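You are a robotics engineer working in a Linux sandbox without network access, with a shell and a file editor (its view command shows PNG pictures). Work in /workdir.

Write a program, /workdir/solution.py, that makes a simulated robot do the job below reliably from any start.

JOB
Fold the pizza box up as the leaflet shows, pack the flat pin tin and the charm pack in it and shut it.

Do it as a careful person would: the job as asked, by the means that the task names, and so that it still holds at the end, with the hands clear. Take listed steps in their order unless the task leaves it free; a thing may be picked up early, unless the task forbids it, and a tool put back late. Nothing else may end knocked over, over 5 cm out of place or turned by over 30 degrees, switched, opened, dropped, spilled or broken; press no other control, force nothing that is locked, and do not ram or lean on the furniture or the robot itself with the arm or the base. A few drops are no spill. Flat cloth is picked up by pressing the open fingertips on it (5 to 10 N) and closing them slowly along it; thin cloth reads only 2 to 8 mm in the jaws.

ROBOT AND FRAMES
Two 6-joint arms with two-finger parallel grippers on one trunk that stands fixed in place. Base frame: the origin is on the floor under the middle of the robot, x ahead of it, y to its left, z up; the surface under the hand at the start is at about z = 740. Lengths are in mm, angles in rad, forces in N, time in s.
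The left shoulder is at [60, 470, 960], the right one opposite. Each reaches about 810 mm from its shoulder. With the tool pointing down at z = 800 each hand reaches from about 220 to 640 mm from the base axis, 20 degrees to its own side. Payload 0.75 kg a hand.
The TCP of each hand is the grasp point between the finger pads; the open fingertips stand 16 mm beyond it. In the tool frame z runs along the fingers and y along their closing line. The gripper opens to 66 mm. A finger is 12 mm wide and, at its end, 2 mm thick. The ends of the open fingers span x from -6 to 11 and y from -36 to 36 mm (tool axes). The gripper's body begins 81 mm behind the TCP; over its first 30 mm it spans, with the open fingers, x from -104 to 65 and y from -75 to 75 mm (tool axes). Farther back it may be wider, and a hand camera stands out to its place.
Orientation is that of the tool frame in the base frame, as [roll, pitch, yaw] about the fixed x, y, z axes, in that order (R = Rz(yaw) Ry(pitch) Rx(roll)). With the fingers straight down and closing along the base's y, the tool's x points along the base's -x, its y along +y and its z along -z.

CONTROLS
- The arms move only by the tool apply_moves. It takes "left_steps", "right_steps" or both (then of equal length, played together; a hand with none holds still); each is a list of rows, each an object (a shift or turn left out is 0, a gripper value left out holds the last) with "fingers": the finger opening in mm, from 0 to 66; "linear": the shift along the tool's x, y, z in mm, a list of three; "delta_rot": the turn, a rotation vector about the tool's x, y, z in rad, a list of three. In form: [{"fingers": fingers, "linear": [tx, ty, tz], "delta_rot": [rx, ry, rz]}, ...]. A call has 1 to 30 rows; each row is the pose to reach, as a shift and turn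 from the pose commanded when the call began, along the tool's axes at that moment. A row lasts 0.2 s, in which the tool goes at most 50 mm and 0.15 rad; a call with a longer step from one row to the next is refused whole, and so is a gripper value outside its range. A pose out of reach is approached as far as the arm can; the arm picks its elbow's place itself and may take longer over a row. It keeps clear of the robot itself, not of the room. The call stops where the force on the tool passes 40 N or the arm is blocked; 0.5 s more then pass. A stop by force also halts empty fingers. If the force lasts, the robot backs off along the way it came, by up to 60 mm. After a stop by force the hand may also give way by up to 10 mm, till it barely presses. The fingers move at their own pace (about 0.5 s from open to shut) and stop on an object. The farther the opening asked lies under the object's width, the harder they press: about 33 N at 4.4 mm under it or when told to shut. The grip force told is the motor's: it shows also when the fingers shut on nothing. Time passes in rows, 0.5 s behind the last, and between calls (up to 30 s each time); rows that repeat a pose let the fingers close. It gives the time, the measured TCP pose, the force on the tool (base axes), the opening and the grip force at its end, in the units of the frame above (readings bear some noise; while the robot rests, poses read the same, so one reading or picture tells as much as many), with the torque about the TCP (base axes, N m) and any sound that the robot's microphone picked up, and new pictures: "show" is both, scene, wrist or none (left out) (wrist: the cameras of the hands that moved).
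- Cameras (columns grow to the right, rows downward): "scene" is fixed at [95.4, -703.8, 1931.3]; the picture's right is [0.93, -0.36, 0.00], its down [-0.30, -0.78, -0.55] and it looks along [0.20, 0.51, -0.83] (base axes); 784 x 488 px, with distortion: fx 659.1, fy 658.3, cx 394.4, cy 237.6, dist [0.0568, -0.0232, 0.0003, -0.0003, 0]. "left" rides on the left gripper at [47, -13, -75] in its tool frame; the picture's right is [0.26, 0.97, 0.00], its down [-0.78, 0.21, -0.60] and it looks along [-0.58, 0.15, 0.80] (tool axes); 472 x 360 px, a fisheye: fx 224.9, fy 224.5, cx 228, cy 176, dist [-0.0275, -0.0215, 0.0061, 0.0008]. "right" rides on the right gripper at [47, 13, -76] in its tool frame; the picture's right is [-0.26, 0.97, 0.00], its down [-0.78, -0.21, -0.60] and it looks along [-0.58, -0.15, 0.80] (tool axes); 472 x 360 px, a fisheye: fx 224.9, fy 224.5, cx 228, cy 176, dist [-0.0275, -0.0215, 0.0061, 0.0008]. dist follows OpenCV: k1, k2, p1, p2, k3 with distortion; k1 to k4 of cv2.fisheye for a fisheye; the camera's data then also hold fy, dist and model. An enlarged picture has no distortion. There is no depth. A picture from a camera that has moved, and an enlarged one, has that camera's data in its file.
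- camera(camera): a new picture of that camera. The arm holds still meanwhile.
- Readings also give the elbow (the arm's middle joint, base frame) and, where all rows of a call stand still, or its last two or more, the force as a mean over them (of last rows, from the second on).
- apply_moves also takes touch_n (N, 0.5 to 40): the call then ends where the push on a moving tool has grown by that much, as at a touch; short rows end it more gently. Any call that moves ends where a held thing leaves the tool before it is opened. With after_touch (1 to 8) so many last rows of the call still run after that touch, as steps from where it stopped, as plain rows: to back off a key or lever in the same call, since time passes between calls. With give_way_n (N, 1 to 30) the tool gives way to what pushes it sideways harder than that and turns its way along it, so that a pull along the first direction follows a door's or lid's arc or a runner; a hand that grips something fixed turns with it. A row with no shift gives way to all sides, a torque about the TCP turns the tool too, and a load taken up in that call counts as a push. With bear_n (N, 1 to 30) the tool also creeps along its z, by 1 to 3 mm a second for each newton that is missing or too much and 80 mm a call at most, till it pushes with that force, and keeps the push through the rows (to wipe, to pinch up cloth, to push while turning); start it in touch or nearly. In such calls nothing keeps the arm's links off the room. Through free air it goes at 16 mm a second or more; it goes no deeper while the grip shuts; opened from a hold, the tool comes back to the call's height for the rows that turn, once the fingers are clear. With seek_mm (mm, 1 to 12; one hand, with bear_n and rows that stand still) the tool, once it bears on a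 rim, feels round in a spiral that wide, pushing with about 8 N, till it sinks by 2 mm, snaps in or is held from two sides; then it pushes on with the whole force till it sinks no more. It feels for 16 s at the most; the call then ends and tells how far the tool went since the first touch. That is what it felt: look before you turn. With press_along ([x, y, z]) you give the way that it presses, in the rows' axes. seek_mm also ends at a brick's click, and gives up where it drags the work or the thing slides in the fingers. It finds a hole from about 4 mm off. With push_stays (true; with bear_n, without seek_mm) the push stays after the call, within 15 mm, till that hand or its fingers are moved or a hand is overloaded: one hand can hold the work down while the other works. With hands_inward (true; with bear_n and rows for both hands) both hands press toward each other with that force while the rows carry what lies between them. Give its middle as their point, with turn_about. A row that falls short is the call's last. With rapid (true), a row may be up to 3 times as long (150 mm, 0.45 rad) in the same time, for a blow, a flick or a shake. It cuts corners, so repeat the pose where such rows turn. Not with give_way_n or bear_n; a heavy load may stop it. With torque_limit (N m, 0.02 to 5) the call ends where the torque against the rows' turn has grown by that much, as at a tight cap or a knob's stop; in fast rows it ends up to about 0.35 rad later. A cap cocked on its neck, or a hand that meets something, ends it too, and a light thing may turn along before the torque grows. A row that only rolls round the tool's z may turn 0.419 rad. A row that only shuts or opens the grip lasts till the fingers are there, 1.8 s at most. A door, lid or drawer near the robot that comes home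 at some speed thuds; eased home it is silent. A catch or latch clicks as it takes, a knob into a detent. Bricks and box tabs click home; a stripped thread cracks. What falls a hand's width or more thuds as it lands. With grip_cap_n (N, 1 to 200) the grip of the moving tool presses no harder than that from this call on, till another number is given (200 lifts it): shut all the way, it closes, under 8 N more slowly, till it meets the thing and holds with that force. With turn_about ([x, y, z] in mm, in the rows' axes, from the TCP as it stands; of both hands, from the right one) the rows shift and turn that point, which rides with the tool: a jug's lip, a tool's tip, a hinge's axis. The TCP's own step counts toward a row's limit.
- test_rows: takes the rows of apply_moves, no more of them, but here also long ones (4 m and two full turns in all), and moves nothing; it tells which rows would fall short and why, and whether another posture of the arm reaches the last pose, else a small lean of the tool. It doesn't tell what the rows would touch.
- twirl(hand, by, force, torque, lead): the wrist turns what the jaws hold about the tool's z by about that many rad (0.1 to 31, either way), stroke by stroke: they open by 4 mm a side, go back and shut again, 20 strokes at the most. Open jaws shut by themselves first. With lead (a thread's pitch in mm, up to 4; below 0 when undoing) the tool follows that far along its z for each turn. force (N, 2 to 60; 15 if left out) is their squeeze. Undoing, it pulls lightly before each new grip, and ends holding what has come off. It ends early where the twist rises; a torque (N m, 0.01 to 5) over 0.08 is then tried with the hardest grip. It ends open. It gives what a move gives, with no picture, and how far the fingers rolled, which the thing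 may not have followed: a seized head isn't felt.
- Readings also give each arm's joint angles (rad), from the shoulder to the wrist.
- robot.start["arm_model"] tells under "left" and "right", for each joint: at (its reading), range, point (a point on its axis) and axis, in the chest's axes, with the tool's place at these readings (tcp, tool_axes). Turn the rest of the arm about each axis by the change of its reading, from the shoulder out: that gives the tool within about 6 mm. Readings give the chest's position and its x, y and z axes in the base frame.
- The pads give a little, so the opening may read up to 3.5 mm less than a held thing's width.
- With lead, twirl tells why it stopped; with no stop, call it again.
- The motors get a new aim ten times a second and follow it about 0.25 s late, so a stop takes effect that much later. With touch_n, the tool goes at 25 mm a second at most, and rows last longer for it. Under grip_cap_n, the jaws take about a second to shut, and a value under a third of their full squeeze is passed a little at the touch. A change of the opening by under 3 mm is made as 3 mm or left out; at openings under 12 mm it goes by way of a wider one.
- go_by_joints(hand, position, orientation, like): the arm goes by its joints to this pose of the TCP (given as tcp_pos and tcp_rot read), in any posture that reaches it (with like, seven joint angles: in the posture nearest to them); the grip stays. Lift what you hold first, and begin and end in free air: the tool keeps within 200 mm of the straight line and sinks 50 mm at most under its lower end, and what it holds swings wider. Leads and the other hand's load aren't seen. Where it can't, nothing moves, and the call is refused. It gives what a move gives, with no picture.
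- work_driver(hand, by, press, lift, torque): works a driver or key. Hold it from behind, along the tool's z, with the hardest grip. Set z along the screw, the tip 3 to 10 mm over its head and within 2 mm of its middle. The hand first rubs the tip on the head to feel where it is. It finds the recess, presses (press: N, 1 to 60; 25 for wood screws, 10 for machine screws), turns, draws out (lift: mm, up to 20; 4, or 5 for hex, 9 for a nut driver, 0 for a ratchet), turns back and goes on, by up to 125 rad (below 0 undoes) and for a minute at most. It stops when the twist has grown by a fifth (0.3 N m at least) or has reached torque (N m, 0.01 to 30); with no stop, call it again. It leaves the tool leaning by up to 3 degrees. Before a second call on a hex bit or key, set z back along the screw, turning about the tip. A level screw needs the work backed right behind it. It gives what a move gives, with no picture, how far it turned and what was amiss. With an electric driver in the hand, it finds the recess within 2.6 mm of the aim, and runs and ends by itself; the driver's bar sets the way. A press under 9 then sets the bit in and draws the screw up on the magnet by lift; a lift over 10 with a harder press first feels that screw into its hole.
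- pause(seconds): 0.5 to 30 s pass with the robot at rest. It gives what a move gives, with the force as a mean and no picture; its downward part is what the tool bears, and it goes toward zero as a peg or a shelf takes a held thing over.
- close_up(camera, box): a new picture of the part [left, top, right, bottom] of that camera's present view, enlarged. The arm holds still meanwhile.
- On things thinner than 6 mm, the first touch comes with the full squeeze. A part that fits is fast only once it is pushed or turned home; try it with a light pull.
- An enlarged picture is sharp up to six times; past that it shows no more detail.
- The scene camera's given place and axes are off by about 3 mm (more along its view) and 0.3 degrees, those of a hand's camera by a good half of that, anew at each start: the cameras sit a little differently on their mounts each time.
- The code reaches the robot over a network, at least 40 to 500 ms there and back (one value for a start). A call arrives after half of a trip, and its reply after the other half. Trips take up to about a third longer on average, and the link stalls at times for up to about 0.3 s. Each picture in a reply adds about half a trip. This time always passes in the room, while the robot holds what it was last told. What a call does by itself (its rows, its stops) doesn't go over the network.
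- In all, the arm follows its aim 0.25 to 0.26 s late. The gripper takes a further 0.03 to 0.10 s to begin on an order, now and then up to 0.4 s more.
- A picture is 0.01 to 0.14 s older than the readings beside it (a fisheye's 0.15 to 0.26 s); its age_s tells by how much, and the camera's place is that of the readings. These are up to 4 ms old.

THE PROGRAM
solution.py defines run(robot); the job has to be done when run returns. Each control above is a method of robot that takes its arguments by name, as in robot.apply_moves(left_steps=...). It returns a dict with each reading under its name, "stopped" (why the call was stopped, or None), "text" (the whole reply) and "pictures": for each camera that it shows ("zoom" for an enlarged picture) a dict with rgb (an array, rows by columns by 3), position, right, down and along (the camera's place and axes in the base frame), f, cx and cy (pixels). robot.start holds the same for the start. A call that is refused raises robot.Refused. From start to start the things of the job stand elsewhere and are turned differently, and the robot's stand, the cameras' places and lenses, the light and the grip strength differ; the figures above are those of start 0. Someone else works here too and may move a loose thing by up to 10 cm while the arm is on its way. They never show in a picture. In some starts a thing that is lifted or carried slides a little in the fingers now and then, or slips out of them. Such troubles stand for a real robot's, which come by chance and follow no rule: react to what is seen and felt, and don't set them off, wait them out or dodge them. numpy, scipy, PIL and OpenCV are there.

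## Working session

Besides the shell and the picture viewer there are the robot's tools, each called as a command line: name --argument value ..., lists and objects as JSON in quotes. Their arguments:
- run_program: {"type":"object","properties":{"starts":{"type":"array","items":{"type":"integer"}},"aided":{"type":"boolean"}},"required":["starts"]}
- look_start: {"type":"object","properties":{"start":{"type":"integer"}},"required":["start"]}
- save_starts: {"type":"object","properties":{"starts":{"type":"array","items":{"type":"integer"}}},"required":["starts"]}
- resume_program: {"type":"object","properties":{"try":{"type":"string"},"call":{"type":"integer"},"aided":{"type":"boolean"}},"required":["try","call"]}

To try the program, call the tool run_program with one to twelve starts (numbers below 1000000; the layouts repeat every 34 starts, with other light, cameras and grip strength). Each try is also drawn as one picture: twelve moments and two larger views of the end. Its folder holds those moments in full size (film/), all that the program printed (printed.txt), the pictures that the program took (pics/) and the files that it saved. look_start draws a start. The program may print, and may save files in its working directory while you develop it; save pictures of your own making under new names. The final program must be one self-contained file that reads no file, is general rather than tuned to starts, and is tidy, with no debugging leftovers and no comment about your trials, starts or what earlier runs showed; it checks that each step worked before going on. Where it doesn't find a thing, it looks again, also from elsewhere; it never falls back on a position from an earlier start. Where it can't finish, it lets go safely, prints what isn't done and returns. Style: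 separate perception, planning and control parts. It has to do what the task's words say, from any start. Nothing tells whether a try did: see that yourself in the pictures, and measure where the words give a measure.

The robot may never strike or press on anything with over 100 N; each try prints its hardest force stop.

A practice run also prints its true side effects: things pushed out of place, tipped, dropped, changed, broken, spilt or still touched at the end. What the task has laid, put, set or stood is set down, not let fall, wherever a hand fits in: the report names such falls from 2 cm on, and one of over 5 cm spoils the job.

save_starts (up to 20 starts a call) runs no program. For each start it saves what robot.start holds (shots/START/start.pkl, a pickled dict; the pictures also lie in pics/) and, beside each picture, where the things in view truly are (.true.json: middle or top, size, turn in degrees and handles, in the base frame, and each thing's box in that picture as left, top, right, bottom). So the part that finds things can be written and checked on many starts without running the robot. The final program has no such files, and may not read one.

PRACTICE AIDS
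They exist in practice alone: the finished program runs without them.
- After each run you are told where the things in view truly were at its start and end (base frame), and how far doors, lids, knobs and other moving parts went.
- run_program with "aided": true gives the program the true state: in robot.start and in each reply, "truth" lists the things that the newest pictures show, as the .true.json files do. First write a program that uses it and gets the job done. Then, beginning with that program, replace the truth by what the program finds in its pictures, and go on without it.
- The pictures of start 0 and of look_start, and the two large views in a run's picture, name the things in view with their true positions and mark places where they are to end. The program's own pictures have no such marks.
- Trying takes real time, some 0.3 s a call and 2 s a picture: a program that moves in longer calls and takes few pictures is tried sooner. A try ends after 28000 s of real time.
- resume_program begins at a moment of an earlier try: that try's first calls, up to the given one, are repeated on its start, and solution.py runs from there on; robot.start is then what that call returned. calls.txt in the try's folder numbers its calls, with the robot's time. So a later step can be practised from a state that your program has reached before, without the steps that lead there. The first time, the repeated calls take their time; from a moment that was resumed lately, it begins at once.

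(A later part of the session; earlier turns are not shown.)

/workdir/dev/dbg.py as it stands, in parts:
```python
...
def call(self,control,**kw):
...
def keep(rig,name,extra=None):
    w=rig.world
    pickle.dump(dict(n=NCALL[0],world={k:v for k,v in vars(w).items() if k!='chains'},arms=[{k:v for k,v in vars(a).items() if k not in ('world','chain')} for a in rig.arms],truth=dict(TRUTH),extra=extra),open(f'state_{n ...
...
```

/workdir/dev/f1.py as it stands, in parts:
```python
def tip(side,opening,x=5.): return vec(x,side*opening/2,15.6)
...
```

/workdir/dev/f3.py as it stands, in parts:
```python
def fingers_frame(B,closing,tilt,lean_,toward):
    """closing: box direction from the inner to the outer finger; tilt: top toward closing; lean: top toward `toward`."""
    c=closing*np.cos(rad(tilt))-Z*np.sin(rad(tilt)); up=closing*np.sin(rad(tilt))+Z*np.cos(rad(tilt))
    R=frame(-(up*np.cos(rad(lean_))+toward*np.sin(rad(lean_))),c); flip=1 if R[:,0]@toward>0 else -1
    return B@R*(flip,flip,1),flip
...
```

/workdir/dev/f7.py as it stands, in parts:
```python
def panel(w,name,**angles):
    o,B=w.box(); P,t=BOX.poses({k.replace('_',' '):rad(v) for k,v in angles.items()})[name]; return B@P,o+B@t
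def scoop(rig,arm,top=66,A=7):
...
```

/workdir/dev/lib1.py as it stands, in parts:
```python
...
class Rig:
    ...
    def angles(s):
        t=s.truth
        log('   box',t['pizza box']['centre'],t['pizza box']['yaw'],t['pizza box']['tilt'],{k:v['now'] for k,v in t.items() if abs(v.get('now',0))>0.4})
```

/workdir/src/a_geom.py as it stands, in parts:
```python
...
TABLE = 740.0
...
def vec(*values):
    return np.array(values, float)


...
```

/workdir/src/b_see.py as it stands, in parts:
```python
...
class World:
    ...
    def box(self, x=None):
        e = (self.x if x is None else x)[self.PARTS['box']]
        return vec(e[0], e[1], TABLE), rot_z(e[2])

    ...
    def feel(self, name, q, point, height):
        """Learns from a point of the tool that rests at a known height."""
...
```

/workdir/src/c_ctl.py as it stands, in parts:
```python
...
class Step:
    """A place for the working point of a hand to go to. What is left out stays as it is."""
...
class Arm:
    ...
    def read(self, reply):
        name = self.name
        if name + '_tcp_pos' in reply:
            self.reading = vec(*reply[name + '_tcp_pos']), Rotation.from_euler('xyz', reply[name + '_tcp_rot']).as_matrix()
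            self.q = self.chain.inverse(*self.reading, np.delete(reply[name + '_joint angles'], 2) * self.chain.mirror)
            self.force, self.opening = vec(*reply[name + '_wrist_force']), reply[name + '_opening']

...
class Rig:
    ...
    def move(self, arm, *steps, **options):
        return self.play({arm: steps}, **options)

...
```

```bash
cd /workdir && cat src/b_see.py
```

```text
# ======================================================================== perception

class View:
    """A picture with its lens, its log brightness and a mask that leaves out the dark arms."""

    def __init__(self, picture):
        self.data = picture
        self.rgb = np.asarray(picture['rgb'])
        self.position = np.array(picture['position'], float)
        self.axes = np.c_[picture['right'], picture['down'], picture['along']].astype(float)
        rgb = self.rgb.astype(np.float32)
        self.light = np.log(rgb + 10) @ np.float32([.25, .35, .4])
        dark = (cv2.GaussianBlur(rgb[..., 0], (0, 0), 1) < 70).astype(np.uint8)
        dark = cv2.morphologyEx(dark, cv2.MORPH_OPEN, np.ones((5, 5), np.uint8))
        self.clear = (1 - cv2.dilate(dark, np.ones((9, 9), np.uint8))).astype(np.float32)

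    def pixels(self, d):
        """Where points that are given in the camera's axes show in the picture."""
        c, (x, y, z) = self.data, np.moveaxis(d, -1, 0)
        k = c.get('dist')
        if c.get('model') == 'fisheye':
            r = np.maximum(np.hypot(x, y), 1e-9)
            a = np.arctan2(r, z)
            s = a * np.polyval([k[3], k[2], k[1], k[0], 1], np.minimum(a * a, 2.5)) / r
            u, v = x * s, y * s
        else:
            u, v = x / np.maximum(z, 1), y / np.maximum(z, 1)
            if c.get('model') == 'radial':
                r2 = np.minimum(u * u + v * v, 1)
                s = np.polyval([k[4], k[1], k[0], 1], r2)
                u, v = (u * s + 2 * k[2] * u * v + k[3] * (r2 + 2 * u * u),
                        v * s + 2 * k[3] * u * v + k[2] * (r2 + 2 * v * v))
        return np.stack([c['cx'] + c['f'] * u, c['cy'] + c.get('fy', c['f']) * v], -1)

    def project(self, points, pose=None):
        position, axes = pose or (self.position, self.axes)
        return self.pixels((points - position) @ axes)


def sample(image, uv):
    uv = np.asarray(uv, np.float32)
    return cv2.remap(image, uv[..., 0], uv[..., 1], cv2.INTER_LINEAR, borderValue=0)


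def peaks(score, offsets):
    """The place and height of the highest point in each row of scores; no height where it lies at an end."""
    k = score[:, 1:-1].argmax(1) + 1
    before, top, after = (score[np.arange(len(score)), k + i] for i in (-1, 0, 1))
    shift = np.clip((after - before) / (2 * np.maximum(2 * top - before - after, 1e-9)), -1, 1)
    return offsets[k] + shift * (offsets[1] - offsets[0]), top * (top >= before) * (top >= after)


class Marks:
    """Points along the box's rims, creases and slots. Each has two borders, a and b, and a direction."""
    RIMS = {
        'side*': [[(141, 92), (141, -92)]],
        'front ear*': [[(97, 153.7), (129.3, 153.7), (139, 133.6), (139, 96)]],
        'back ear*': [[(139, -96), (139, -130.7), (128, -149.8), (104, -149.8)]],
        'inner wall': [[(0, 200.1), (31, 200.1)], [(35, 202.7), (65, 202.7)], [(69, 200.1), (86.3, 200.1), (88.3, 157)]],
        'wing*': [[(100, -156.8), (108.5, -164.2), (119, -180.7), (128, -198.8), (128, -307), (89, -321.9)]],
        'flap': [[(81, -331), (70.4, -369.2), (0, -369.2)]],
    }
    LINES = [
        ('base', (91.5, 88), (91.5, -90), 4), ('base', (0, -96.5), (88, -96.5), 4), ('base', (0, 97), (28, 97), 4),
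        ('base', (34, 90.3), (67.5, 90.3), 4.3), ('back wall', (0, -146), (85, -146), 4),
        ('lid', (87.3, -156), (87.3, -320), 4), ('lid', (0, -328.7), (78, -328.7), 4),
        ('side*', (98, 94), (137, 94), 4), ('side*', (98, -94), (137, -94), 4),
        ('front wall', (94.2, 100), (94.2, 143), 1.6), ('back wall', (93.5, -100), (93.5, -143), 3),
    ]

    def __init__(self, step=5.):
        rows = []
        for s in (1, -1):
            def add(panel, p, q, width):
                p, q = vec(*p, BOX.THICK), vec(*q, BOX.THICK)
                along, count = unit(q - p), max(1, round(norm(q - p) / step))
                across = np.cross(Z, along)
                for i in range(count):
                    m = p + (q - p) * (i + .5) / count
                    a, b = (m - across * width / 2, m + across * width / 2) if width else (m, m - Z * BOX.THICK)
                    index = BOX.names.index(panel.replace('*', '+' if s > 0 else '-'))
                    rows.append((np.array([a, b, along, across]) * (s, 1, 1), index, not width))
            for panel, lines in self.RIMS.items():
                for line in lines:
                    for p, q in zip(line, line[1:]):
                        add(panel, p, q, 0)
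            for line in self.LINES:
                add(*line)
        self.flat, self.panel, self.rim = (np.array(c) for c in zip(*rows))

    def place(self, angles):
        """Both borders and the directions along and across, for these folds, in the box's frame."""
        poses = BOX.poses(angles)
        R, t = (np.array([poses[n][i] for n in BOX.names])[self.panel] for i in (0, 1))
        a, b, along, across = np.einsum('nij,nkj->kni', R, self.flat)
        return a + t, b + t, along, across


MARKS = Marks()


class Fit:
    """Finds the place of a camera in the box's frame from the box's lines in its picture.

    A change of the camera's place is a shift and a turn about the camera: six numbers.
    """

    def __init__(self, view, pose, covariance, angles):
        self.view, self.pose, self.angles = view, pose, angles
        self.start, self.prior = pose, np.linalg.inv(covariance)
        self.quality, self.count, self.information = 0., 0, np.zeros((6, 6))

    def change(self):
        return np.r_[self.pose[0] - self.start[0], rotvec(self.pose[1] @ self.start[1].T)]

    def move(self, step):
        self.pose = self.pose[0] + step[:3], turn(step[3:]) @ self.pose[1]

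    def measure(self, span):
        """For each mark: how well it fits at each offset across its line, and its offset for each change."""
        view, (a, b, along, across) = self.view, MARKS.place(self.angles)
        uv = view.project(a, self.pose)
        tangent = view.project(a + along, self.pose) - uv
        scale = norm(tangent, axis=1)
        normal = tangent[:, ::-1] * (1, -1) / scale[:, None]

        def offset(points):
            return ((view.project(points, self.pose) - uv) * normal).sum(1)
        normal *= np.sign(offset(a + across))[:, None]
        width = np.maximum(offset(b), 0)
        offsets = np.arange(-span - 8, span + 8.1, .5)
        light, clear = 0, (((a - self.pose[0]) @ self.pose[1][:, 2] > 20) & (scale > .25))[:, None]
        for k in range(-2, 3):
            grid = (uv + tangent * k)[:, None] + normal[:, None] * offsets[:, None]
            light, clear = light + sample(view.light, grid) / 5, clear * sample(view.clear, grid)
        slope = 2 * gaussian_filter1d(light, 1.6, axis=1, order=1)
        slope = np.tanh((slope - gaussian_filter1d(slope, 8, axis=1)) / .04) * clear
        apart = np.where(MARKS.rim & (width == 0), 0, np.clip(width, 2, 8))
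        rows, columns = np.mgrid[:len(a), 16:len(offsets) - 16]
        first, second = (sample(np.float32(slope), np.dstack([columns + (width + k * apart)[:, None], rows]))
                         for k in (-1, 1))
        score = np.where(apart[:, None] > 0, .7 * (second - first), first) * np.minimum(scale, 1)[:, None]
        gradient = np.stack([offset(a + e * .1) * 10 for e in (X, Y, Z)], 1)
        jacobian = -np.c_[gradient, np.cross(a - self.pose[0], gradient)]
        seen = clear[:, len(offsets) // 2] > .5 if span < 5 else np.abs(score).max(1) > 0
        return offsets[16:-16], score[seen], jacobian[seen]

    def search(self, span, rng):
        """Draws changes, keeps the best and draws again round them."""
        offsets, score, J = self.measure(span)
        if len(J) < 20:
            return
        score, rows, done = np.maximum(score, 0) ** 1.5, np.arange(len(J)), self.change()
        mean, spread = np.zeros(6), np.linalg.inv(self.prior + J.T @ J / len(J) * 12 / span ** 2)
        for i in range(10):
            draws = mean + rng.standard_normal((600 if i else 5000, 6)) @ np.linalg.cholesky(spread).T
            draws[0] = mean
            blur = np.sqrt(np.mean(np.einsum('ij,jk,ik->i', J, spread, J)))
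            soft = gaussian_filter1d(score, np.clip(blur / 2, .5, 4), axis=1)
            soft[:, [0, -1]] = 0
            where = np.clip(np.rint((draws @ J.T + span) * 2), 0, len(offsets) - 1).astype(int)
            merit = soft[rows, where].sum(1) - .2 * np.einsum('ij,jk,ik->i', draws + done, self.prior, draws + done)
            best = draws[np.argsort(-merit)[:25]]
            mean = best.mean(0) if i else best[0]
            spread = .8 * (best - mean).T @ (best - mean) / len(best) + .2 * spread
        self.move(mean)

    def refine(self):
        offsets, score, J = self.measure(3)
        if len(J) < 20:
            return
        miss, height = peaks(score, offsets)
        weight = .25 * height * (height > .08) / (1 + (miss / .8) ** 2)
        self.information = J.T @ (J * weight[:, None])
        self.move(np.linalg.solve(self.information + self.prior, J.T @ (weight * miss) - self.prior @ self.change()))
        self.count, self.quality = len(J), np.mean((height > .08) & (np.abs(miss) < 1))

    def run(self, spans):
        rng = np.random.default_rng(0)
        for span in spans:
            self.search(span, rng)
        for _ in range(6):
            self.refine()
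        return self


class World:
    """A Kalman filter for the box's place and for how each hand truly stands against its readings.

    An arm's numbers: six joint offsets, three for bending under weight, a shift and a tilt of its foot, and a shift
    and a turn of its camera on the mount. The box's numbers: x, y and its turn about z.
    """
    ARM_SPREAD = np.r_[rad([1, .6, .6, 2.7, 2.3, 3.8, .5, 1.5, 3]), 7, 5, 5, rad([.3, .3]), 1.6, 1.6, 1.7, rad([.17] * 3)]
    PICTURE_SPREAD = np.r_[.4, .4, .4, rad([.1, .1, .1])]
    MOUNTS = {'right': (vec(48, 12.5, -75.8), np.array([[-.256, .9667, 0], [-.7757, -.2054, -.5967], [-.5768, -.1528, .8025]]).T),
              'left': (vec(48, -12.5, -75.8), np.array([[.256, .9667, 0], [-.7757, .2054, -.5967], [-.5768, .1528, .8025]]).T)}
    PARTS = {'left': slice(0, 20), 'right': slice(20, 40), 'box': slice(40, 43)}

    def __init__(self):
        self.chains = {name: Chain(name) for name in self.MOUNTS}
        self.x = np.zeros(43)
        self.P = np.diag(np.r_[self.ARM_SPREAD, self.ARM_SPREAD, 100, 100, 1] ** 2)
        self.angles = {}
        for name, chain in self.chains.items():
            self.x[self.PARTS[name].start + 6] = rad(.4)
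            for y in (0, chain.shoulder[1] / 2):
                q = chain.inverse(vec(400, y, 800), frame(-Z, Y))
                H = self.slopes(lambda x: self.tool(name, q, x))[:3]
                self.update(H, np.eye(3) / 7 ** 2, chain.forward(q)[0] - self.tool(name, q)[0])

    def update(self, H, information, miss):
        gain = self.P @ H.T @ np.linalg.solve(information @ H @ self.P @ H.T + np.eye(len(H)), information)
        self.x = self.x + gain @ miss
        self.P = self.P - gain @ H @ self.P
        self.P = (self.P + self.P.T) / 2

    def slopes(self, pose_of):
        """How a pose shifts and turns with each number of the filter."""
        p, R = pose_of(self.x)
        moved = [pose_of(self.x + e) for e in np.eye(len(self.x)) * 1e-5]
        return np.array([np.r_[a - p, rotvec(A @ R.T)] for a, A in moved]).T / 1e-5

    def joint_errors(self, name, q, e):
        levers = self.chains[name].weight_levers(q)
        return e[:6] + vec(0, e[6], e[7], 0, e[8], 0) * levers

    def tool(self, name, q, x=None):
        """The true pose of a tool at these joint readings."""
        e, chain = (self.x if x is None else x)[self.PARTS[name]], self.chains[name]
        p, R = chain.forward(q + self.joint_errors(name, q, e))[:2]
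        tilt = turn(np.r_[e[12:14], 0])
        return chain.shoulder + e[9:12] + tilt @ (p - chain.shoulder), tilt @ R

    def readings(self, name, p, R, near=None):
        """The joint readings at which a tool truly has this pose."""
        e, chain = self.x[self.PARTS[name]], self.chains[name]
        tilt = turn(np.r_[e[12:14], 0])
        q = chain.inverse(chain.shoulder + (p - chain.shoulder - e[9:12]) @ tilt, tilt.T @ R, near)
        return q - self.joint_errors(name, q, e)

    def box(self, x=None):
        e = (self.x if x is None else x)[self.PARTS['box']]
        return vec(e[0], e[1], TABLE), rot_z(e[2])

    def camera(self, name, q, x=None):
        """The true pose of a hand's camera."""
        e, (p, R) = (self.x if x is None else x)[self.PARTS[name]], self.tool(name, q, x)
        place, axes = self.MOUNTS[name]
        return p + R @ (place + e[14:17]), R @ turn(e[17:20]) @ axes

    def camera_in_box(self, name, q, x=None):
        (p, R), (o, B) = self.camera(name, q, x), self.box(x)
        return (p - o) @ B, B.T @ R

    def set_box(self, place, spread):
        part = self.PARTS['box']
        self.x[part], self.P[part], self.P[:, part] = place, 0, 0
        self.loosen_box(*spread)

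    def loosen_box(self, shift, degrees):
        part = self.PARTS['box']
        self.P[part, part] += np.diag([shift, shift, rad(degrees)]) ** 2

    def feel(self, name, q, point, height):
        """Learns from a point of the tool that rests at a known height."""
        def place(x=None):
            p, R = self.tool(name, q, x)
            return p + R @ point, R
        miss = height - place()[0][2:]
        if abs(miss[0]) < 4:
            self.update(self.slopes(place)[2:3], np.eye(1) / .25 ** 2, miss)

    def see_fingers(self, name, view, opening):
        """Finds the camera's shift on its mount from the outlines of the open fingers."""
        far = 1 if name == 'left' else -1
        lines = [(s, a, b) for s in (1, -1) for a, b in (((2.5, 0, 15.6), (7.5, 0, 15.6)), ((10.5, 4.25, 11), (14.9, 12.7, -10)))]
        lines.append((far, (-.9, 0, 10), (-9.5, 0, -30)))
        points = np.array([np.linspace(a, b, 8) * (1, s, 1) + Y * s * opening / 2 for s, a, b in lines])
        along = np.repeat([unit(p[-1] - p[0]) for p in points], 8, 0)
        points, (place, axes), shift = points.reshape(-1, 3), self.MOUNTS[name], np.zeros(3)
        grey = view.rgb.astype(np.float32).mean(2)
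        for span, tolerance in ((9, 4), (7, 1.5), (4, .5), (2.5, .5)):
            uv = view.project(points, (place + shift, axes))
            normal = (view.project(points + along * .1, (place + shift, axes)) - uv)[:, ::-1] * (1, -1)
            normal /= norm(normal, axis=1)[:, None]
            offsets = np.arange(-span, span + .1, .25)
            profile = sample(grey, uv[:, None] + normal[:, None] * offsets[:, None])
            miss, height = peaks(np.abs(gaussian_filter1d(profile, 3, axis=1, order=1)), offsets)
            J = np.stack([((view.project(points, (place + shift + e * .1, axes)) - uv) * normal).sum(1) * 10
                          for e in (X, Y, Z)], 1)
            weight = (height > 2) / (1 + (miss / tolerance) ** 2)
            shift += np.linalg.solve(J.T @ (J * weight[:, None]) + np.eye(3) * .1, J.T @ (weight * miss) - shift * .1)
        if weight.mean() > .6:
            H = np.eye(len(self.x))[self.PARTS[name]][14:17]
            self.update(H, np.eye(3) / .5 ** 2, shift - H @ self.x)
        return weight.mean() > .6

    def see_box(self, name, q, view, spans=(12, 4), least=.55):
        """Fits the box to a hand's picture and, if it fits, learns from it. Gives the fit."""
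        H = self.slopes(lambda x: self.camera_in_box(name, q, x))
        noise = np.diag(self.PICTURE_SPREAD ** 2)
        covariance = H @ self.P @ H.T + noise
        fit = Fit(view, self.camera_in_box(name, q), covariance * 1.5, self.angles).run(spans)
        fit.good = fit.quality > least and fit.count > 60
        if fit.good:
            own = fit.information + np.eye(6) * 1e-6
            change = np.linalg.solve(own, (own + fit.prior) @ fit.change())
            self.update(H, np.linalg.inv(np.linalg.inv(own) + noise), change)
        return fit
```

```bash
cd /workdir && for f in f1 f3 f4 f5 f7 e17 e21 e24; do echo "#### $f"; cat dev/$f.py; done
```

```text
#### f1
def tip(side,opening,x=5.): return vec(x,side*opening/2,15.6)
class Crease:
    WIDTH={'side':49.5,'wing':40.7,'flap':40.5,'wall top':54.6}
    def __init__(self,world,name,along):
        o,B=world.box(); out=BOX.out[name]; self.out=B@out; self.axis=np.cross(self.out,Z)
        self.origin=o+B@(BOX.pivot[name]*(1,1,0)+np.abs(np.cross(out,Z))*along); self.width=self.WIDTH[name.rstrip('+-')]
    def at(self,p): return self.origin+self.out*p[0]+Z*p[1]
    def face(self,a,r=None):
        r=self.width if r is None else r; a=rad(a)
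        return vec(r*np.cos(a)+1.5*np.sin(a),1.5+r*np.sin(a)-1.5*np.cos(a))
    def tool(self,t,lean,flip):
        c=self.out*np.cos(rad(t))+Z*np.sin(rad(t)); z=self.out*np.sin(rad(t))-Z*np.cos(rad(t))
        return frame(z*np.cos(rad(lean))+self.axis*np.sin(rad(lean)),c*flip)
def stroke(cr,a0,a1,tmax=48):
    """(angle, inner tip, tilt, opening)"""
    E=cr.face(a0); d=min(66-(2.5 if a0<15 else 4)-E[0],42); I=vec(-d,3); s=E[1]+.4 if a0<15 else E[1]-2; out=[]; sliding=False; t=0
    for a in np.linspace(a0,a1,int((a1-a0)/3)+2):
        v=cr.face(a)-I; sliding=sliding or a-t>56
        t=max(t,a-85) if sliding else deg(np.arctan2(v[1],v[0])-np.arcsin(s/norm(v)))
        if t>tmax and not sliding: break
        if t<=tmax: out.append((a,I,t,v@vec(np.cos(rad(t)),np.sin(rad(t)))))
        else:
            r=max(d*np.sin(rad(tmax)),20); J=I-vec(min(54-d,(a-85-tmax)*1.),0); v=cr.face(a,r)-J; out.append((a,J,deg(np.arctan2(v[1],v[0])),norm(v)))
    return out
def fold_pass(rig,arm,name,along,target):
    w=rig.world; cr=Crease(w,name,along); a0=max(deg(w.angles.get(name,0)+(w.angles['inner wall']*.87 if name=='wall top' else 0)),0); path=stroke(cr,a0,target if a0>2.5 else 33)
    N,side,excess,cap=(27,6,10,20) if a0<5 else (27,3,8,17) if a0<15 else (24,0,6,15)
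    u=unit((cr.origin-arm.chain.shoulder)*(1,1,0)); sgn=np.sign(u@cr.axis); flip=1 if cr.tool(0,0,1)[:,0]@u<0 else -1
    for lean_ in range(0,50,5):
        x=5. if lean_==0 else 10.
        def step(I,t,g,**k): return Step(cr.at(I),cr.tool(t,sgn*lean_,flip),point=tip(-flip,g,x),**k)
        a,I,t,g=path[0]; wide=vec(0 if a0<15 else 4,0); top=cr.face(a0)[1]
        press=[step(I+wide+(0,top+25),t+8,66,fingers=66),step(I+wide+(0,7),t,66,pace=12),step(I+(0,5),t,66,pace=4),step(I,t,66,pace=4),Step(push=-(N-4)*Z)]
        load=-N*Z-side*cr.out
        fold=[step(I,t,g,fingers=max(g-excess,0),push=load*np.clip((155-a)/20,0,1)) for a,I,t,g in path]; fold[0].wait=6
        rest=.6*(path[-1][0]-20); back=[p for p in path[::-2] if p[0]>=rest]
        a,I,t,g=back[-1]; off=vec(cr.face(rest-8)[0]+6-66,8)
        back=[step(I,t,g,fingers=min(g+2,66),push=-Z*8*np.clip((150-a)/20,0,1)) for a,I,t,g in back]
        back+=[step(I+(0,3),t,g,push=0*Z,pace=4),step(I+(0,3),t,66,fingers=66),step(off,min(t,8),66,pace=10),step(off+(0,55),10,66,pace=25)]
        if arm.reaches(press+fold+back): break
    log(f'-- {name} from {a0:.0f} to {path[-1][0]:.0f} d {-path[0][1][0]:.0f} tilt {path[-1][2]:.0f} g {path[-1][3]:.0f} lean {lean_}')
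    ok=rig.move(arm,*press,tag='press'); w.feel(arm.name,arm.q,arm.point,TABLE+3)
    ok=ok and rig.move(arm,fold[0],grip_cap_n=cap) and rig.move(arm,*fold[1:],tag='fold'); log('  grasp',rig.reply[arm.name+'_grasp_force']); slipped=a0<15 and (not ok or rig.reply[arm.name+'_grasp_force']<5)
    rig.call('camera',camera=arm.name)
    if not ok: rig.sync(arm,3); log('  (both lost)')
    if slipped: back=[Step(push=0*Z,fingers=min(66,arm.opening+4)),Step(arm.pose()[0]+20*Z,pace=5),Step(fingers=66,wait=1),back[-1]]
    if not rig.move(arm,*back): rig.sync(arm,3); rig.move(arm,*back[-2:],tag='recover')
def drag(rig,arm,goal,N=15):
    w=rig.world; o,B=w.box(); spot=vec(0,-70,0); A=frame(-Z,X); A=A if A[:,0]@Y<0 else frame(-Z,-X)
    arm.point=vec(5,0,15.6); to=vec(*goal,TABLE)+spot
    rig.move(arm,Step(o+B@spot+50*Z,B@A,fingers=66),Step(o+B@spot+10*Z,pace=15),Step(o+B@spot+3*Z,pace=4),Step(push=-N*Z),tag='press')
    u=unit(to-o-B@spot)
    rig.move(arm,Step(push=-N*Z+N*.4*u),Step(to+3*Z,A,pace=12),tag='drag')
    rig.move(arm,Step(push=0*Z),Step(to+60*Z,pace=15),tag='up')
def fold(rig,arm,name,along,target,enough):
    for i in range(6):
        if deg(rig.world.angles.get(name,0))>enough: break
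        o=rig.world.box()[0]
        if not 388<o[0]<425: drag(rig,arm,(405+(405-o[0])*.3,o[1])); sense(rig,arm)
        fold_pass(rig,arm,name,along,target); sense(rig,arm)
#### f3
def fingers_frame(B,closing,tilt,lean_,toward):
    """closing: box direction from the inner to the outer finger; tilt: top toward closing; lean: top toward `toward`."""
    c=closing*np.cos(rad(tilt))-Z*np.sin(rad(tilt)); up=closing*np.sin(rad(tilt))+Z*np.cos(rad(tilt))
    R=frame(-(up*np.cos(rad(lean_))+toward*np.sin(rad(lean_))),c); flip=1 if R[:,0]@toward>0 else -1
    return B@R*(flip,flip,1),flip
def insist(rig,arm,most,tol=.8):
    n=unit(arm.push); give=1000*(arm.chain.levers(arm.q,arm.point,n)**2/arm.STIFFNESS).sum()
    for _ in range(6):
        miss=(arm.aim()[0]-arm.pose()[0])@n; F=norm(arm.push); log(f'   insist miss {miss:.1f} F {F:.1f} give {give:.2f} read',arm.force)
        if miss<tol or F>=most-.01: break
        assert rig.move(arm,Step(push=n*min(most,F+max(2,miss/give)),wait=1))
    return miss
def hold(rig,arm,spot,N=18,lean_=30):
    o,B=rig.world.box(); toward=Y if arm is rig.left else -Y
    R,_=fingers_frame(B,X,0,lean_,toward); p=o+B@vec(*spot,3)
    ok=rig.move(arm,Step(p+90*Z+B@toward*30,R,point=vec(10,0,15.6),fingers=44),Step(p+10*Z,pace=20),Step(p+2*Z,pace=4),Step(p,pace=4),Step(push=-N*Z),tag='hold')
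    rig.world.feel(arm.name,arm.q,arm.point,TABLE+3)
def release(rig,arm,away):
    p=arm.aim()[0]; rig.move(arm,Step(push=0*Z),Step(p+15*Z,pace=8),Step(p+80*Z,pace=25),Step(p+110*Z+away))
def ear(rig,arm,s,e,target=170):
    w=rig.world; o,B=w.box(); mark='+' if s>0 else '-'; name=('front' if e>0 else 'back')+' ear'+mark; wall=rad(80)
    a0=deg(w.angles.get(name,0))
    for lean_,tilt0 in ((30,16),(30,10),(35,6),(40,3),(45,0)):
        def step(a,up=0,wall=wall,**k):
            P,t=BOX.poses({'side'+mark:wall,name:rad(a)})[name]; p=P@vec(s*104,e*(93.5+38),0)+t-s*X*np.interp(a,(85,100),(0,2.4))
            p[2]=max(p[2],13); g=np.interp(a,(95,125),(66,0)); R,flip=fingers_frame(B,s*X,np.interp(a,(50,100,150),(tilt0,0,-12)),lean_,e*Y)
            return Step(o+B@p+up*Z,R,point=tip(flip,g,0),fingers=g,**k)
        come=[step(a0-28,70),step(a0-28,pace=15)]; go=[step(a,pace=8) for a in np.linspace(a0-15,target,20)]; go[-1].wait=2
        back=[step(a,pace=12,wall=rad(74)) for a in np.linspace(target,.6*target-22,8)]; back.append(Step(back[-1].at+70*Z+B@Y*e*20,pace=20))
        if arm.reaches(come+go+back): break
    log('-- ear',s,e,'lean',lean_,tilt0)
    assert rig.move(arm,*come,tag='by')
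    for part in (go,):
        assert rig.move(arm,*part,tag='go'); rig.call('camera',camera=arm.name); assert norm(arm.pose()[0]-arm.aim()[0])<12
    assert rig.move(arm,*back)

def sweep(rig,arm,name,along,target):
    w=rig.world; o,B=w.box(); cr=Crease(w,name,along); a0=deg(w.angles[name]); toward=Y if arm is rig.left else -Y; out=BOX.out[name]
    for t0,lean_ in ((20,15),(10,20),(5,25),(0,25),(0,30),(0,35),(0,40),(0,45)):
        def step(a,off=(0,0),F=1,**k):
            t=np.interp(a,(45,90),(t0,0)); R,flip=fingers_frame(B,out,t,lean_,toward); E=cr.face(a)
            p=E-min(12,E[1]-1.5)*vec(np.sin(rad(t)),np.cos(rad(t))) if a<90-t else cr.face(a,cr.width-np.interp(a,(100,135),(12,7)))
            b=rad(max(a,80)); push=(Z*np.cos(b)-cr.out*np.sin(b))*F*(np.interp(a,(20,60,90,135,150),(8,5,6,10,16)) if target>100 else 6)
            return Step(cr.at(p+off),R,point=tip(flip,66,10),fingers=66,push=push,**k)
        come=[step(a0,(10,60),0),step(a0,(8,6),0,pace=15),step(a0,(4,0),0,pace=5)]
        go=[step(a,pace=7) for a in np.linspace(a0,target,int((target-a0)/7)+2)]; go[-1].wait=2
        back=[step(a,F=0,pace=10) for a in np.linspace(target,78,int((target-78)/10)+2)]+[step(78,(8,45),0,pace=20)]
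        if arm.reaches(come+go+back): break
    log('-- sweep',name,'tilt',t0,'lean',lean_)
    assert rig.move(arm,*come,tag='by') and rig.move(arm,*go,tag='go'); insist(rig,arm,28 if target>100 else 12); rig.call('camera',camera=arm.name)
    assert rig.move(arm,*back)
#### f4
def front_lift(rig,arm,top=60,x=-10,lean_=8):
    w=rig.world; o,B=w.box()
    def step(y,z,t,g,**k):
        R,flip=fingers_frame(B,Y,t,lean_,-X); return Step(o+B@vec(x,y,z),R,point=tip(flip,g,10),fingers=g,**k)
    assert rig.move(arm,step(203,70,8,40),step(203,10,8,40,pace=15),step(203,2,8,40,pace=4),step(203,.3,8,40,pace=4),Step(push=-3*Z),tag='down')
    w.feel(arm.name,arm.q,arm.point,TABLE+.3)
    assert rig.move(arm,step(200,.3,8,40,push=-6*B@Y),step(199,1,8,40,push=-12*B@Y+2*Z,wait=2),tag='bite')
    arc=[]
    for a in np.arange(4,top+1,4):
        u=vec(0,np.cos(rad(a)),np.sin(rad(a))); r=53.3
        arc.append(step(145.5+r*u[1],1+r*u[2],8,40,pace=3,push=B@(-12*u+3*np.cross(X,u))))
    for part in (arc[:6],arc[6:]):
        assert rig.move(arm,*part,tag='arc'); rig.call('camera',camera=arm.name)
    p=arm.aim()[0]; assert rig.move(arm,Step(p+B@vec(0,25,10),pace=6,push=0*Z),Step(p+B@vec(0,50,20)))
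def roll_over(rig,arm,x=-10,lean_=8):
    w=rig.world; o,B=w.box(); h=deg([w.angles[n] for n in ('front wall','wall top','inner wall')])
    def step(h1,h2,h3,off=(0,0),grip=0,**k):
        P,t=BOX.poses(dict(zip(('front wall','wall top','inner wall'),rad([h1,h2,h3]))))['inner wall']; a=h1+h2+h3
        tilt=np.interp(a,(180,225,255,268),(35,22,6,0))
        p=P@vec(x,183,-1.2)+t if a>77 else P@vec(x,200,-1.2)+t-17*vec(0,np.sin(rad(13)),np.cos(rad(13)))
        p=p+(0,*off); p[1]+=1.2; p[2]=max(p[2],4); g=np.clip((np.interp(a,(240,268),(101,98))-p[1])/np.cos(rad(tilt)),0,66) if h1>=90 else 0
        k.setdefault('push',B@P@Z*np.interp(a,(110,180,240,265),(0,8,8,0)))
        R,flip=fingers_frame(B,Y,tilt,lean_,-X); return Step(o+B@p,R,point=tip(-flip,g,5),fingers=max(g-grip,0),**k)
    assert rig.move(arm,step(*h,off=(20,50)),step(*h,off=(20,0),pace=15),step(*h,off=(5,0),pace=10),tag='under',grip_cap_n=25)
    up=[step(a,h[1]+6,h[2]+6,pace=8) for a in np.linspace(h[0],90,18)]
    for part in (up,):
        assert rig.move(arm,*part,tag='up'); rig.call('camera',camera=arm.name)
    over=[step(90,h[1]+6+(84-h[1])*k,h[2]+6+(84-h[2])*k,pace=6) for k in np.linspace(0,1,25)]
    ok=rig.move(arm,*over[:18],tag='over') and rig.move(arm,*over[18:],tag='over'); rig.call('camera',camera=arm.name)
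    keep(rig,'over')
def latch(rig,arm):
    p=arm.aim()[0]
    rig.move(arm,Step(fingers=0,wait=3),tag='squeeze',grip_cap_n=33); rig.call('camera',camera=arm.name)
    for F in (8,16):
        rig.move(arm,Step(push=-F*Z,wait=2),tag=f'down{F}'); rig.call('camera',camera=arm.name)
    rig.move(arm,Step(push=0*Z))
    assert rig.move(arm,Step(fingers=20,wait=2)); rig.call('camera',camera=arm.name); assert rig.move(arm,Step(p+70*Z,pace=12))
def press_top(rig,arm,x=0):
    o,B=rig.world.box(); R,flip=fingers_frame(B,X,0,15,Y); p=o+B@vec(x,91.5,52)
    assert rig.move(arm,Step(p+40*Z,R,point=vec(8,0,15.6),fingers=50),Step(p+8*Z,pace=10),Step(p+3*Z,pace=3),tag='top')
    for F in (8,15,22,29):
        rig.move(arm,Step(p,push=-F*Z,wait=1),tag=f'F{F}'); rig.call('camera',camera=arm.name)
    rig.move(arm,Step(push=0*Z),Step(p+50*Z,pace=10))
#### f5
def hold_top(rig,arm,N=30,lean_=15):
    o,B=rig.world.box(); R,flip=fingers_frame(B,X,0,lean_,Y); p=o+B@vec(0,90,53)
    return rig.move(arm,Step(p+40*Z,R,point=vec(10,0,15.6),fingers=60),Step(p+8*Z,pace=10),Step(p,pace=3),Step(push=-N*Z,wait=2),tag='hold top')
def bite(rig,arm,name,along,top=62,A=14):
    w=rig.world; o,B=w.box(); cr=Crease(w,name,along); out=BOX.out[name]; W=cr.width
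    toward=np.cross(out,Z); toward=toward*np.sign((B@toward)@(arm.chain.shoulder-cr.origin))
    for t,lean_ in ((8,8),(8,16),(4,24),(4,32),(0,40)):
        def step(p,**k):
            R,flip=fingers_frame(B,out,t,lean_,toward); return Step(cr.at(p),R,point=tip(flip,40,10),fingers=40,**k)
        down=[step((W+3,70)),step((W+3,10),pace=15),step((W+3,2),pace=4),step((W+3,.3),pace=4),Step(push=-3*Z)]
        grab=[step((W,.3),push=-6*cr.out),step((W-1,1),push=-A*cr.out+2*Z,wait=2)]
        arc=[]
        for a in rad(np.arange(4,top+1,4)):
            c,s=np.cos(a),np.sin(a); arc.append(step(((W-1.3)*c,1+(W-1.3)*s),pace=3,push=-A*(cr.out*c+Z*s)+3.5*(Z*c-cr.out*s)))
        away=[Step(arc[-1].at+25*cr.out+10*Z,pace=6,push=0*Z),Step(arc[-1].at+40*cr.out+20*Z)]
        if arm.reaches(down+grab+arc+away): break
    log('-- bite',name,t,lean_)
    assert rig.move(arm,*down,tag='down'); w.feel(arm.name,arm.q,arm.point,TABLE+.3)
    assert rig.move(arm,*grab,tag='bite') and rig.move(arm,*arc,tag='arc'); rig.call('camera',camera=arm.name)
    assert rig.move(arm,*away)
def sweep2(rig,arm,name,along,target):
    w=rig.world; o,B=w.box(); cr=Crease(w,name,along); a0=deg(w.angles[name]); out=BOX.out[name]
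    toward=np.cross(out,Z); toward=toward*np.sign((B@toward)@(arm.chain.shoulder-cr.origin))
    for t0,lean_ in ((20,15),(10,20),(5,25),(0,25),(0,30),(0,35),(0,40),(0,45)):
        def step(a,off=(0,0),F=1,**k):
            t=np.interp(a,(45,90),(t0,0)); R,flip=fingers_frame(B,out,t,lean_,toward); E=cr.face(a)
            p=E-min(12,E[1]-1.5)*vec(np.sin(rad(t)),np.cos(rad(t))) if a<90-t else cr.face(a,cr.width-np.interp(a,(100,135),(12,7)))
            b=rad(max(a,80)); push=(Z*np.cos(b)-cr.out*np.sin(b))*F*np.interp(a,(20,60,90,135,165),(8,6,8,11,16))
            return Step(cr.at(p+off),R,point=tip(flip,66,10),fingers=66,push=push,**k)
        come=[step(a0,(10,60),0),step(a0,(8,6),0,pace=15),step(a0,(4,0),0,pace=5)]
        go=[step(a,pace=7) for a in np.linspace(a0,target,int((target-a0)/7)+2)]; go[-1].wait=2
        back=[step(a,F=0,pace=10) for a in np.linspace(target,84,int((target-84)/10)+2)]+[step(84,(8,45),0,pace=20)]
        if arm.reaches(come+go+back): break
    log('-- sweep',name,'tilt',t0,'lean',lean_)
    assert rig.move(arm,*come,tag='by') and rig.move(arm,*go,tag='go'); insist(rig,arm,28); rig.call('camera',camera=arm.name)
    assert rig.move(arm,*back)
#### f7
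def panel(w,name,**angles):
    o,B=w.box(); P,t=BOX.poses({k.replace('_',' '):rad(v) for k,v in angles.items()})[name]; return B@P,o+B@t
def scoop(rig,arm,top=66,A=7):
    w=rig.world; o,B=w.box()
    def step(e,y=-368.5,z=1,A=0,T=0,**k):
        P,t=panel(w,'lid',lid=e); R,flip=fingers_frame(B,-Y,np.interp(e,(0,60),(20,10)),8,-X)
        return Step(P@vec(0,y,z)+t,R,point=tip(flip,40,10),fingers=40,push=P@vec(0,A,T),**k)
    assert rig.move(arm,step(0,-373,60),step(0,-373,10,pace=15),step(0,-373,2.5,pace=4),step(0,-373,.8,T=-3,pace=4),tag='down'); w.feel(arm.name,arm.q,arm.point,TABLE+.8)
    assert rig.move(arm,step(0,-369,.8,A=4),step(0,A=A,T=.5,wait=2),tag='bite')
    assert rig.move(arm,*[step(e,A=A,T=1,pace=4) for e in (1,2,3,4)],*[step(e,A=A,T=1,pace=12) for e in np.linspace(6,top,21)],tag='arc'); rig.call('camera',camera=arm.name)
    assert rig.move(arm,*[step(e,A=A*.6,pace=20) for e in np.linspace(top,36,7)],step(34,-385,-8),step(34,-400,20))
def twist(rig,arm,s,target=118,phi=10):
    w=rig.world; name='wing'+('+' if s>0 else '-'); e=deg(w.angles['lid']); b=deg(w.angles['back wall']); a0=deg(w.angles.get(name,0))
    def step(a,back=0,**k):
        P,t=panel(w,name,back_wall=b,lid=e,**{name:a}); z=vec(-s*np.sin(rad(phi)),np.cos(rad(phi)),0); R=frame(z,-s*Z)
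        assert R[0,0]*s>0
        return Step(P@(vec(s*112,-284,1.5)-back*z)+t,P@R,point=vec(5,0,15.6),**k)
    come=[step(a0,75,fingers=36),step(a0,45,pace=15),step(a0,pace=8)]; rest=.6*(target-20)
    go=[Step(fingers=0,wait=4)]+[step(a,pace=18) for a in np.linspace(a0,target,18)]; go[-1].wait=1
    back=[step(a,pace=18) for a in np.linspace(target,rest,8)]+[Step(fingers=24,wait=2),step(rest,50,pace=10),step(rest,100)]
    log('-- twist',name,arm.reaches(come+go+back))
    assert rig.move(arm,*come,tag='come'); rig.call('camera',camera=arm.name)
    assert rig.move(arm,*go,grip_cap_n=200,tag='go'); rig.call('camera',camera=arm.name)
    assert rig.move(arm,*back)
def turn_flap(rig,arm,target=118):
    w=rig.world; e0=deg(w.angles['lid']); b=deg(w.angles['back wall']); a0=deg(w.angles.get('flap',0))
    def step(a,e,back=0,**k):
        P,t=panel(w,'flap',back_wall=b*e/e0,lid=e,flap=a); z=unit(vec(.14,1,0)); R=frame(z,Z)
        return Step(P@(vec(0,-342,1.5)-back*z)+t,P@R,point=vec(5,0,15.6),**k)
    come=[step(a0,e0,75,fingers=36),step(a0,e0,40,pace=15),step(a0,e0,pace=8)]; rest=.6*(target-20)
    go=[Step(fingers=0,wait=4)]+[step(a,np.interp(a,(20,100),(e0,0)),pace=14) for a in np.linspace(a0,target,18)]; go[-1].wait=1
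    back=[step(a,0,pace=18) for a in np.linspace(target,rest,8)]+[Step(fingers=24,wait=2),step(rest,0,40,pace=10),step(rest,0,80)]
    log('-- flap',arm.reaches(come+go+back))
    assert rig.move(arm,*come,tag='come'); rig.call('camera',camera=arm.name)
    assert rig.move(arm,*go,grip_cap_n=200,tag='go'); rig.call('camera',camera=arm.name)
    assert rig.move(arm,*back)
#### e17
def run(robot):
    rig=restore(robot); L,R=rig.arms; w=rig.world; o,B=w.box()
    rig.sync(L); hold(rig,L,(0,120),N=22)
    for n in ('side+','side-'): sweep(rig,R,n,-40,150); sense(rig,R)
    for s in (1,-1): ear(rig,R,s,-1,168); sense(rig,R,L)
    release(rig,L,vec(0,80,0)); hold(rig,R,(0,-75),N=22)
    for s in (1,-1): ear(rig,L,s,1,166); sense(rig,L,R)
    for n in ('side-','side+'): sweep(rig,L,n,60,91); sense(rig,L)
    keep(rig,'ears')
    rig.move(R,Step(push=R.push+6*B@Y))
    front_lift(rig,L); sense(rig,L,R)
    keep(rig,'lifted')
    assert deg(w.angles['wall top']+w.angles['inner wall'])>6
    roll_over(rig,L); sense(rig,L,R)
    keep(rig,'front')
#### e21
def probe(rig,arm,steps):
    keepv={k:v for k,v in vars(arm).items()}; rows=arm.rows(steps); vars(arm).update(keepv)
    rows=rows[-1:] if len(rows)>30 else rows
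    r=rig.robot.test_rows(**{arm.name+'_steps':[dict(linear=((p-arm.command[0])@arm.command[1]).tolist(),fingers=float(f),delta_rot=rotvec(arm.command[1].T@R).tolist()) for p,R,f in rows]}); NCALL[0]+=1
    return r['text']
def run(robot):
    rig=restore(robot); L,R=rig.arms; w=rig.world; o,B=w.box(); arm=L
    p=arm.pose()[0]
    rig.move(arm,Step(p-2*Z,fingers=0,wait=5,push=-6*Z),tag='squeeze',grip_cap_n=10); log(rig.reply['left_grasp_force'])
    q=R.aim()[0]; rig.move(R,Step(push=0*Z),Step(q+15*Z,pace=8),Step(q+100*Z,pace=25),tag='rel')
    for t in (35,45,55,62):
        A,flip=fingers_frame(B,-X,t,8,-Y); at=o+B@vec(-76,90,54); pt=tip(0,0,5)
        come=[Step(at+B@vec(-40,-120,50),A,point=pt,fingers=0),Step(at+B@vec(-20,0,30)),Step(at+8*Z,pace=15)]
        txt=probe(rig,R,come+[Step(at-5*Z)]); log(t,R.reaches(come),txt[:300])
        if 'other arm' not in txt and R.reaches(come): break
    assert rig.move(R,*come,tag='come'); rig.call('camera',camera='right'); keep(rig,'come')
    rig.move(R,Step(at,pace=3),tag='touch')
    for F in (10,17,24,30):
        ok=rig.move(R,Step(at-1*Z,push=-F*Z,wait=2),tag=f'F{F}'); log(rig.reply.get('sound')); rig.call('camera',camera='right')
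        if not ok: break
    rig.move(R,Step(push=0*Z),Step(at+B@vec(-20,0,30),pace=10),Step(at+B@vec(-40,-120,50))); rig.call('camera',camera='right')
    assert rig.move(arm,Step(fingers=20,wait=2,push=0*Z)); rig.call('camera',camera=arm.name); assert rig.move(arm,Step(p+70*Z,pace=12))
    sense(rig,L,R)
    keep(rig,'front')
#### e24
def run(robot):
    rig=restore(robot); L,R=rig.arms; w=rig.world; o,B=w.box()
    hold(rig,L,(0,15),22,20)
    scoop(rig,R); sense(rig,R); keep(rig,'scooped')
    for s in (-1,1): twist(rig,R,s); sense(rig,R)
    turn_flap(rig,R); sense(rig,R); keep(rig,'turned')
    for n,al in (('flap',0),('wing+',-250),('wing-',-250)):
        rig.move(R,Step(R.aim()[0]*(1,1,0)+860*Z)); sweep2(rig,R,n,al,170); sense(rig,R)
    keep(rig,'wings')
```

View /workdir/start0/pics/000_scene.png

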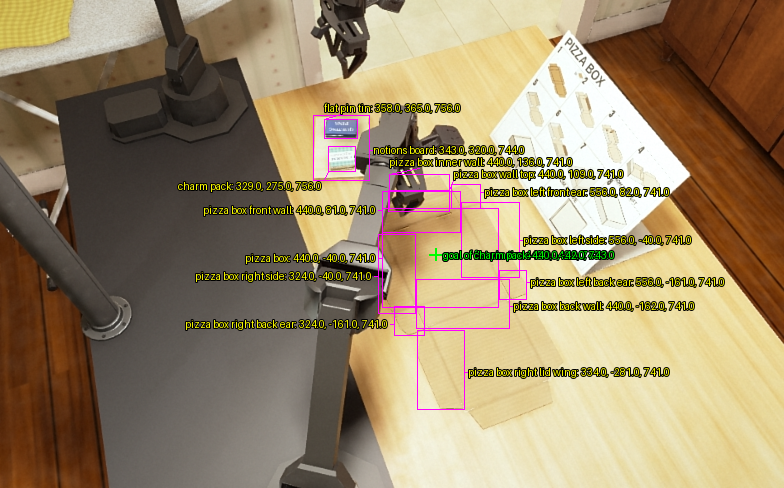

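```bash
cd /workdir && ls runs | tail -8; ls runs/052_start22 runs/052_start22/pics | head -40; cat runs/052_start22/log.txt; cat mont.py
```

```text
045_start22
046_start22
047_start22
048_start22
049_start22
050_start22
051_start22
052_start22
runs/052_start22:
calls.txt
film
film.png
log.txt
moves.pkl
pics
printed.txt
shots.pkl
solution.py
state_scooped.pkl

runs/052_start22/pics:
282_right.json
282_right.png
287_right.json
287_right.png
289_scene.json
289_scene.png
290_right.json
290_right.png
#229 l hold aim [-0. 15.  3.] err [ 1.3 -0.6  0.5] rot [-0.2 -0.3 -0.2] F [-6.9 10.4 20.5] o 43.6
#230 r down aim [  -0.  -373.     0.8] err [-1.1  0.4  0.2] rot [ 0.1  0.4 -0.1] F [-2.1 -1.8 13.2] o 39.9
#231 r bite aim [  -0.  -368.5    1. ] err [-0.8 -3.7 -0. ] rot [ 0.3  0.5 -1.3] F [ -7.3 -13.1  16.9] o 41.4
#232 r arc aim [  -0.  -237.   204.6] err [-2.7  2.7 -3.1] rot [0.4 0.5 0. ] F [-11.2  -5.8  -3.6] o 40.2
  #233 T box=[418.0, -55.0, 741.0] 178.0 0 inner wall=88.0 wall top=91.2 -side=89.5 -back ear=88.2 front wall=89.4 -front ear=89.6 +front ear=89.6 +side=89.5 +back ear=89.7
  #235 T box=[418.0, -55.0, 741.0] 179.0 0
== state scooped at call 236
-- twist wing- True
  !#237 stopped in row 11 (right hand): the force on the tool passed its limit |  on the tool passed its limit at 69 N (the readings are from after the stop); the commanded pose is now the measured one None
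#237 r come aim [ -95.4 -352.4   48.7] err [0. 0. 0.] rot [0. 0. 0.] F [ 0.4 -3.7  5.2] o 36.1
import sys,glob
from PIL import Image,ImageDraw
run=sorted(glob.glob('runs/'+sys.argv[1]+'*'))[0]; pat=sys.argv[2] if len(sys.argv)>2 else '*'
fs=sorted(f for p in pat.split(',') for f in glob.glob(f'{run}/pics/{p}.png'))
cols=int(sys.argv[3]) if len(sys.argv)>3 else 4; w=int(sys.argv[4]) if len(sys.argv)>4 else 472; h=int(w*.7)
W=Image.new('RGB',(w*cols,h*((len(fs)+cols-1)//cols)))
for i,f in enumerate(fs):
    im=Image.open(f).convert('RGB'); s=min(w/im.width,h/im.height); im=im.resize((int(im.width*s),int(im.height*s)),Image.LANCZOS); ImageDraw.Draw(im).text((3,3),f.split('/')[-1][:-4],fill=(255,0,0)); W.paste(im,(w*(i%cols),h*(i//cols)))
W.save('m0.png')
```

```bash
cd /workdir && python3 - <<'E'
s=open('dev/f7.py').read()
a=s.index('def scoop'); b=s.index('def twist')
s=s[:a]+'''def scoop(rig,arm,top=66,A=12):
    w=rig.world; o,B=w.box()
    def step(e,y=-368.5,z=1,A=0,T=0,**k):
        P,t=panel(w,'lid',lid=e); R,flip=fingers_frame(B,-Y,np.interp(e,(0,60),(15,10)),8,-X)
        return Step(P@vec(0,y,z)+t,R,point=tip(flip,40,10),fingers=40,push=P@vec(0,A,T),**k)
    assert rig.move(arm,step(0,-373,60),step(0,-373,10,pace=15),step(0,-373,2.5,pace=4),step(0,-373,.3,T=-2,pace=4),tag='down'); w.feel(arm.name,arm.q,arm.point,TABLE+.3)
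    assert rig.move(arm,step(0,-369,.3,A=6),step(0,-367,.5,A=A,T=1,wait=2),tag='bite')
    assert rig.move(arm,*[step(e,-367.5,A=A,T=2,pace=3) for e in (.5,1,2,3,4)],tag='lift')
    assert rig.move(arm,*[step(e,A=np.interp(e,(6,20),(A,7)),T=1,pace=12) for e in np.linspace(6,top,21)],tag='arc'); rig.call('camera',camera=arm.name)
    assert rig.move(arm,*[step(e,A=4,pace=20) for e in np.linspace(top,36,7)],step(34,-385,-8),step(34,-400,20))
'''+s[b:]
open('dev/f7.py','w').write(s)
s=open('dev/e24.py').read()
s=s.replace("keep(rig,'scooped')","keep(rig,'scooped'); assert w.angles['lid']>.3").replace("(0,15),22,20","(0,15),26,20")
open('dev/e24.py','w').write(s)
E
python3 st.py 048 flap; ./mk.sh dev/state.py dev/f1.py dev/f3.py dev/f5.py dev/f7.py dev/e24.py
```

```text
048_start22 call 228
```

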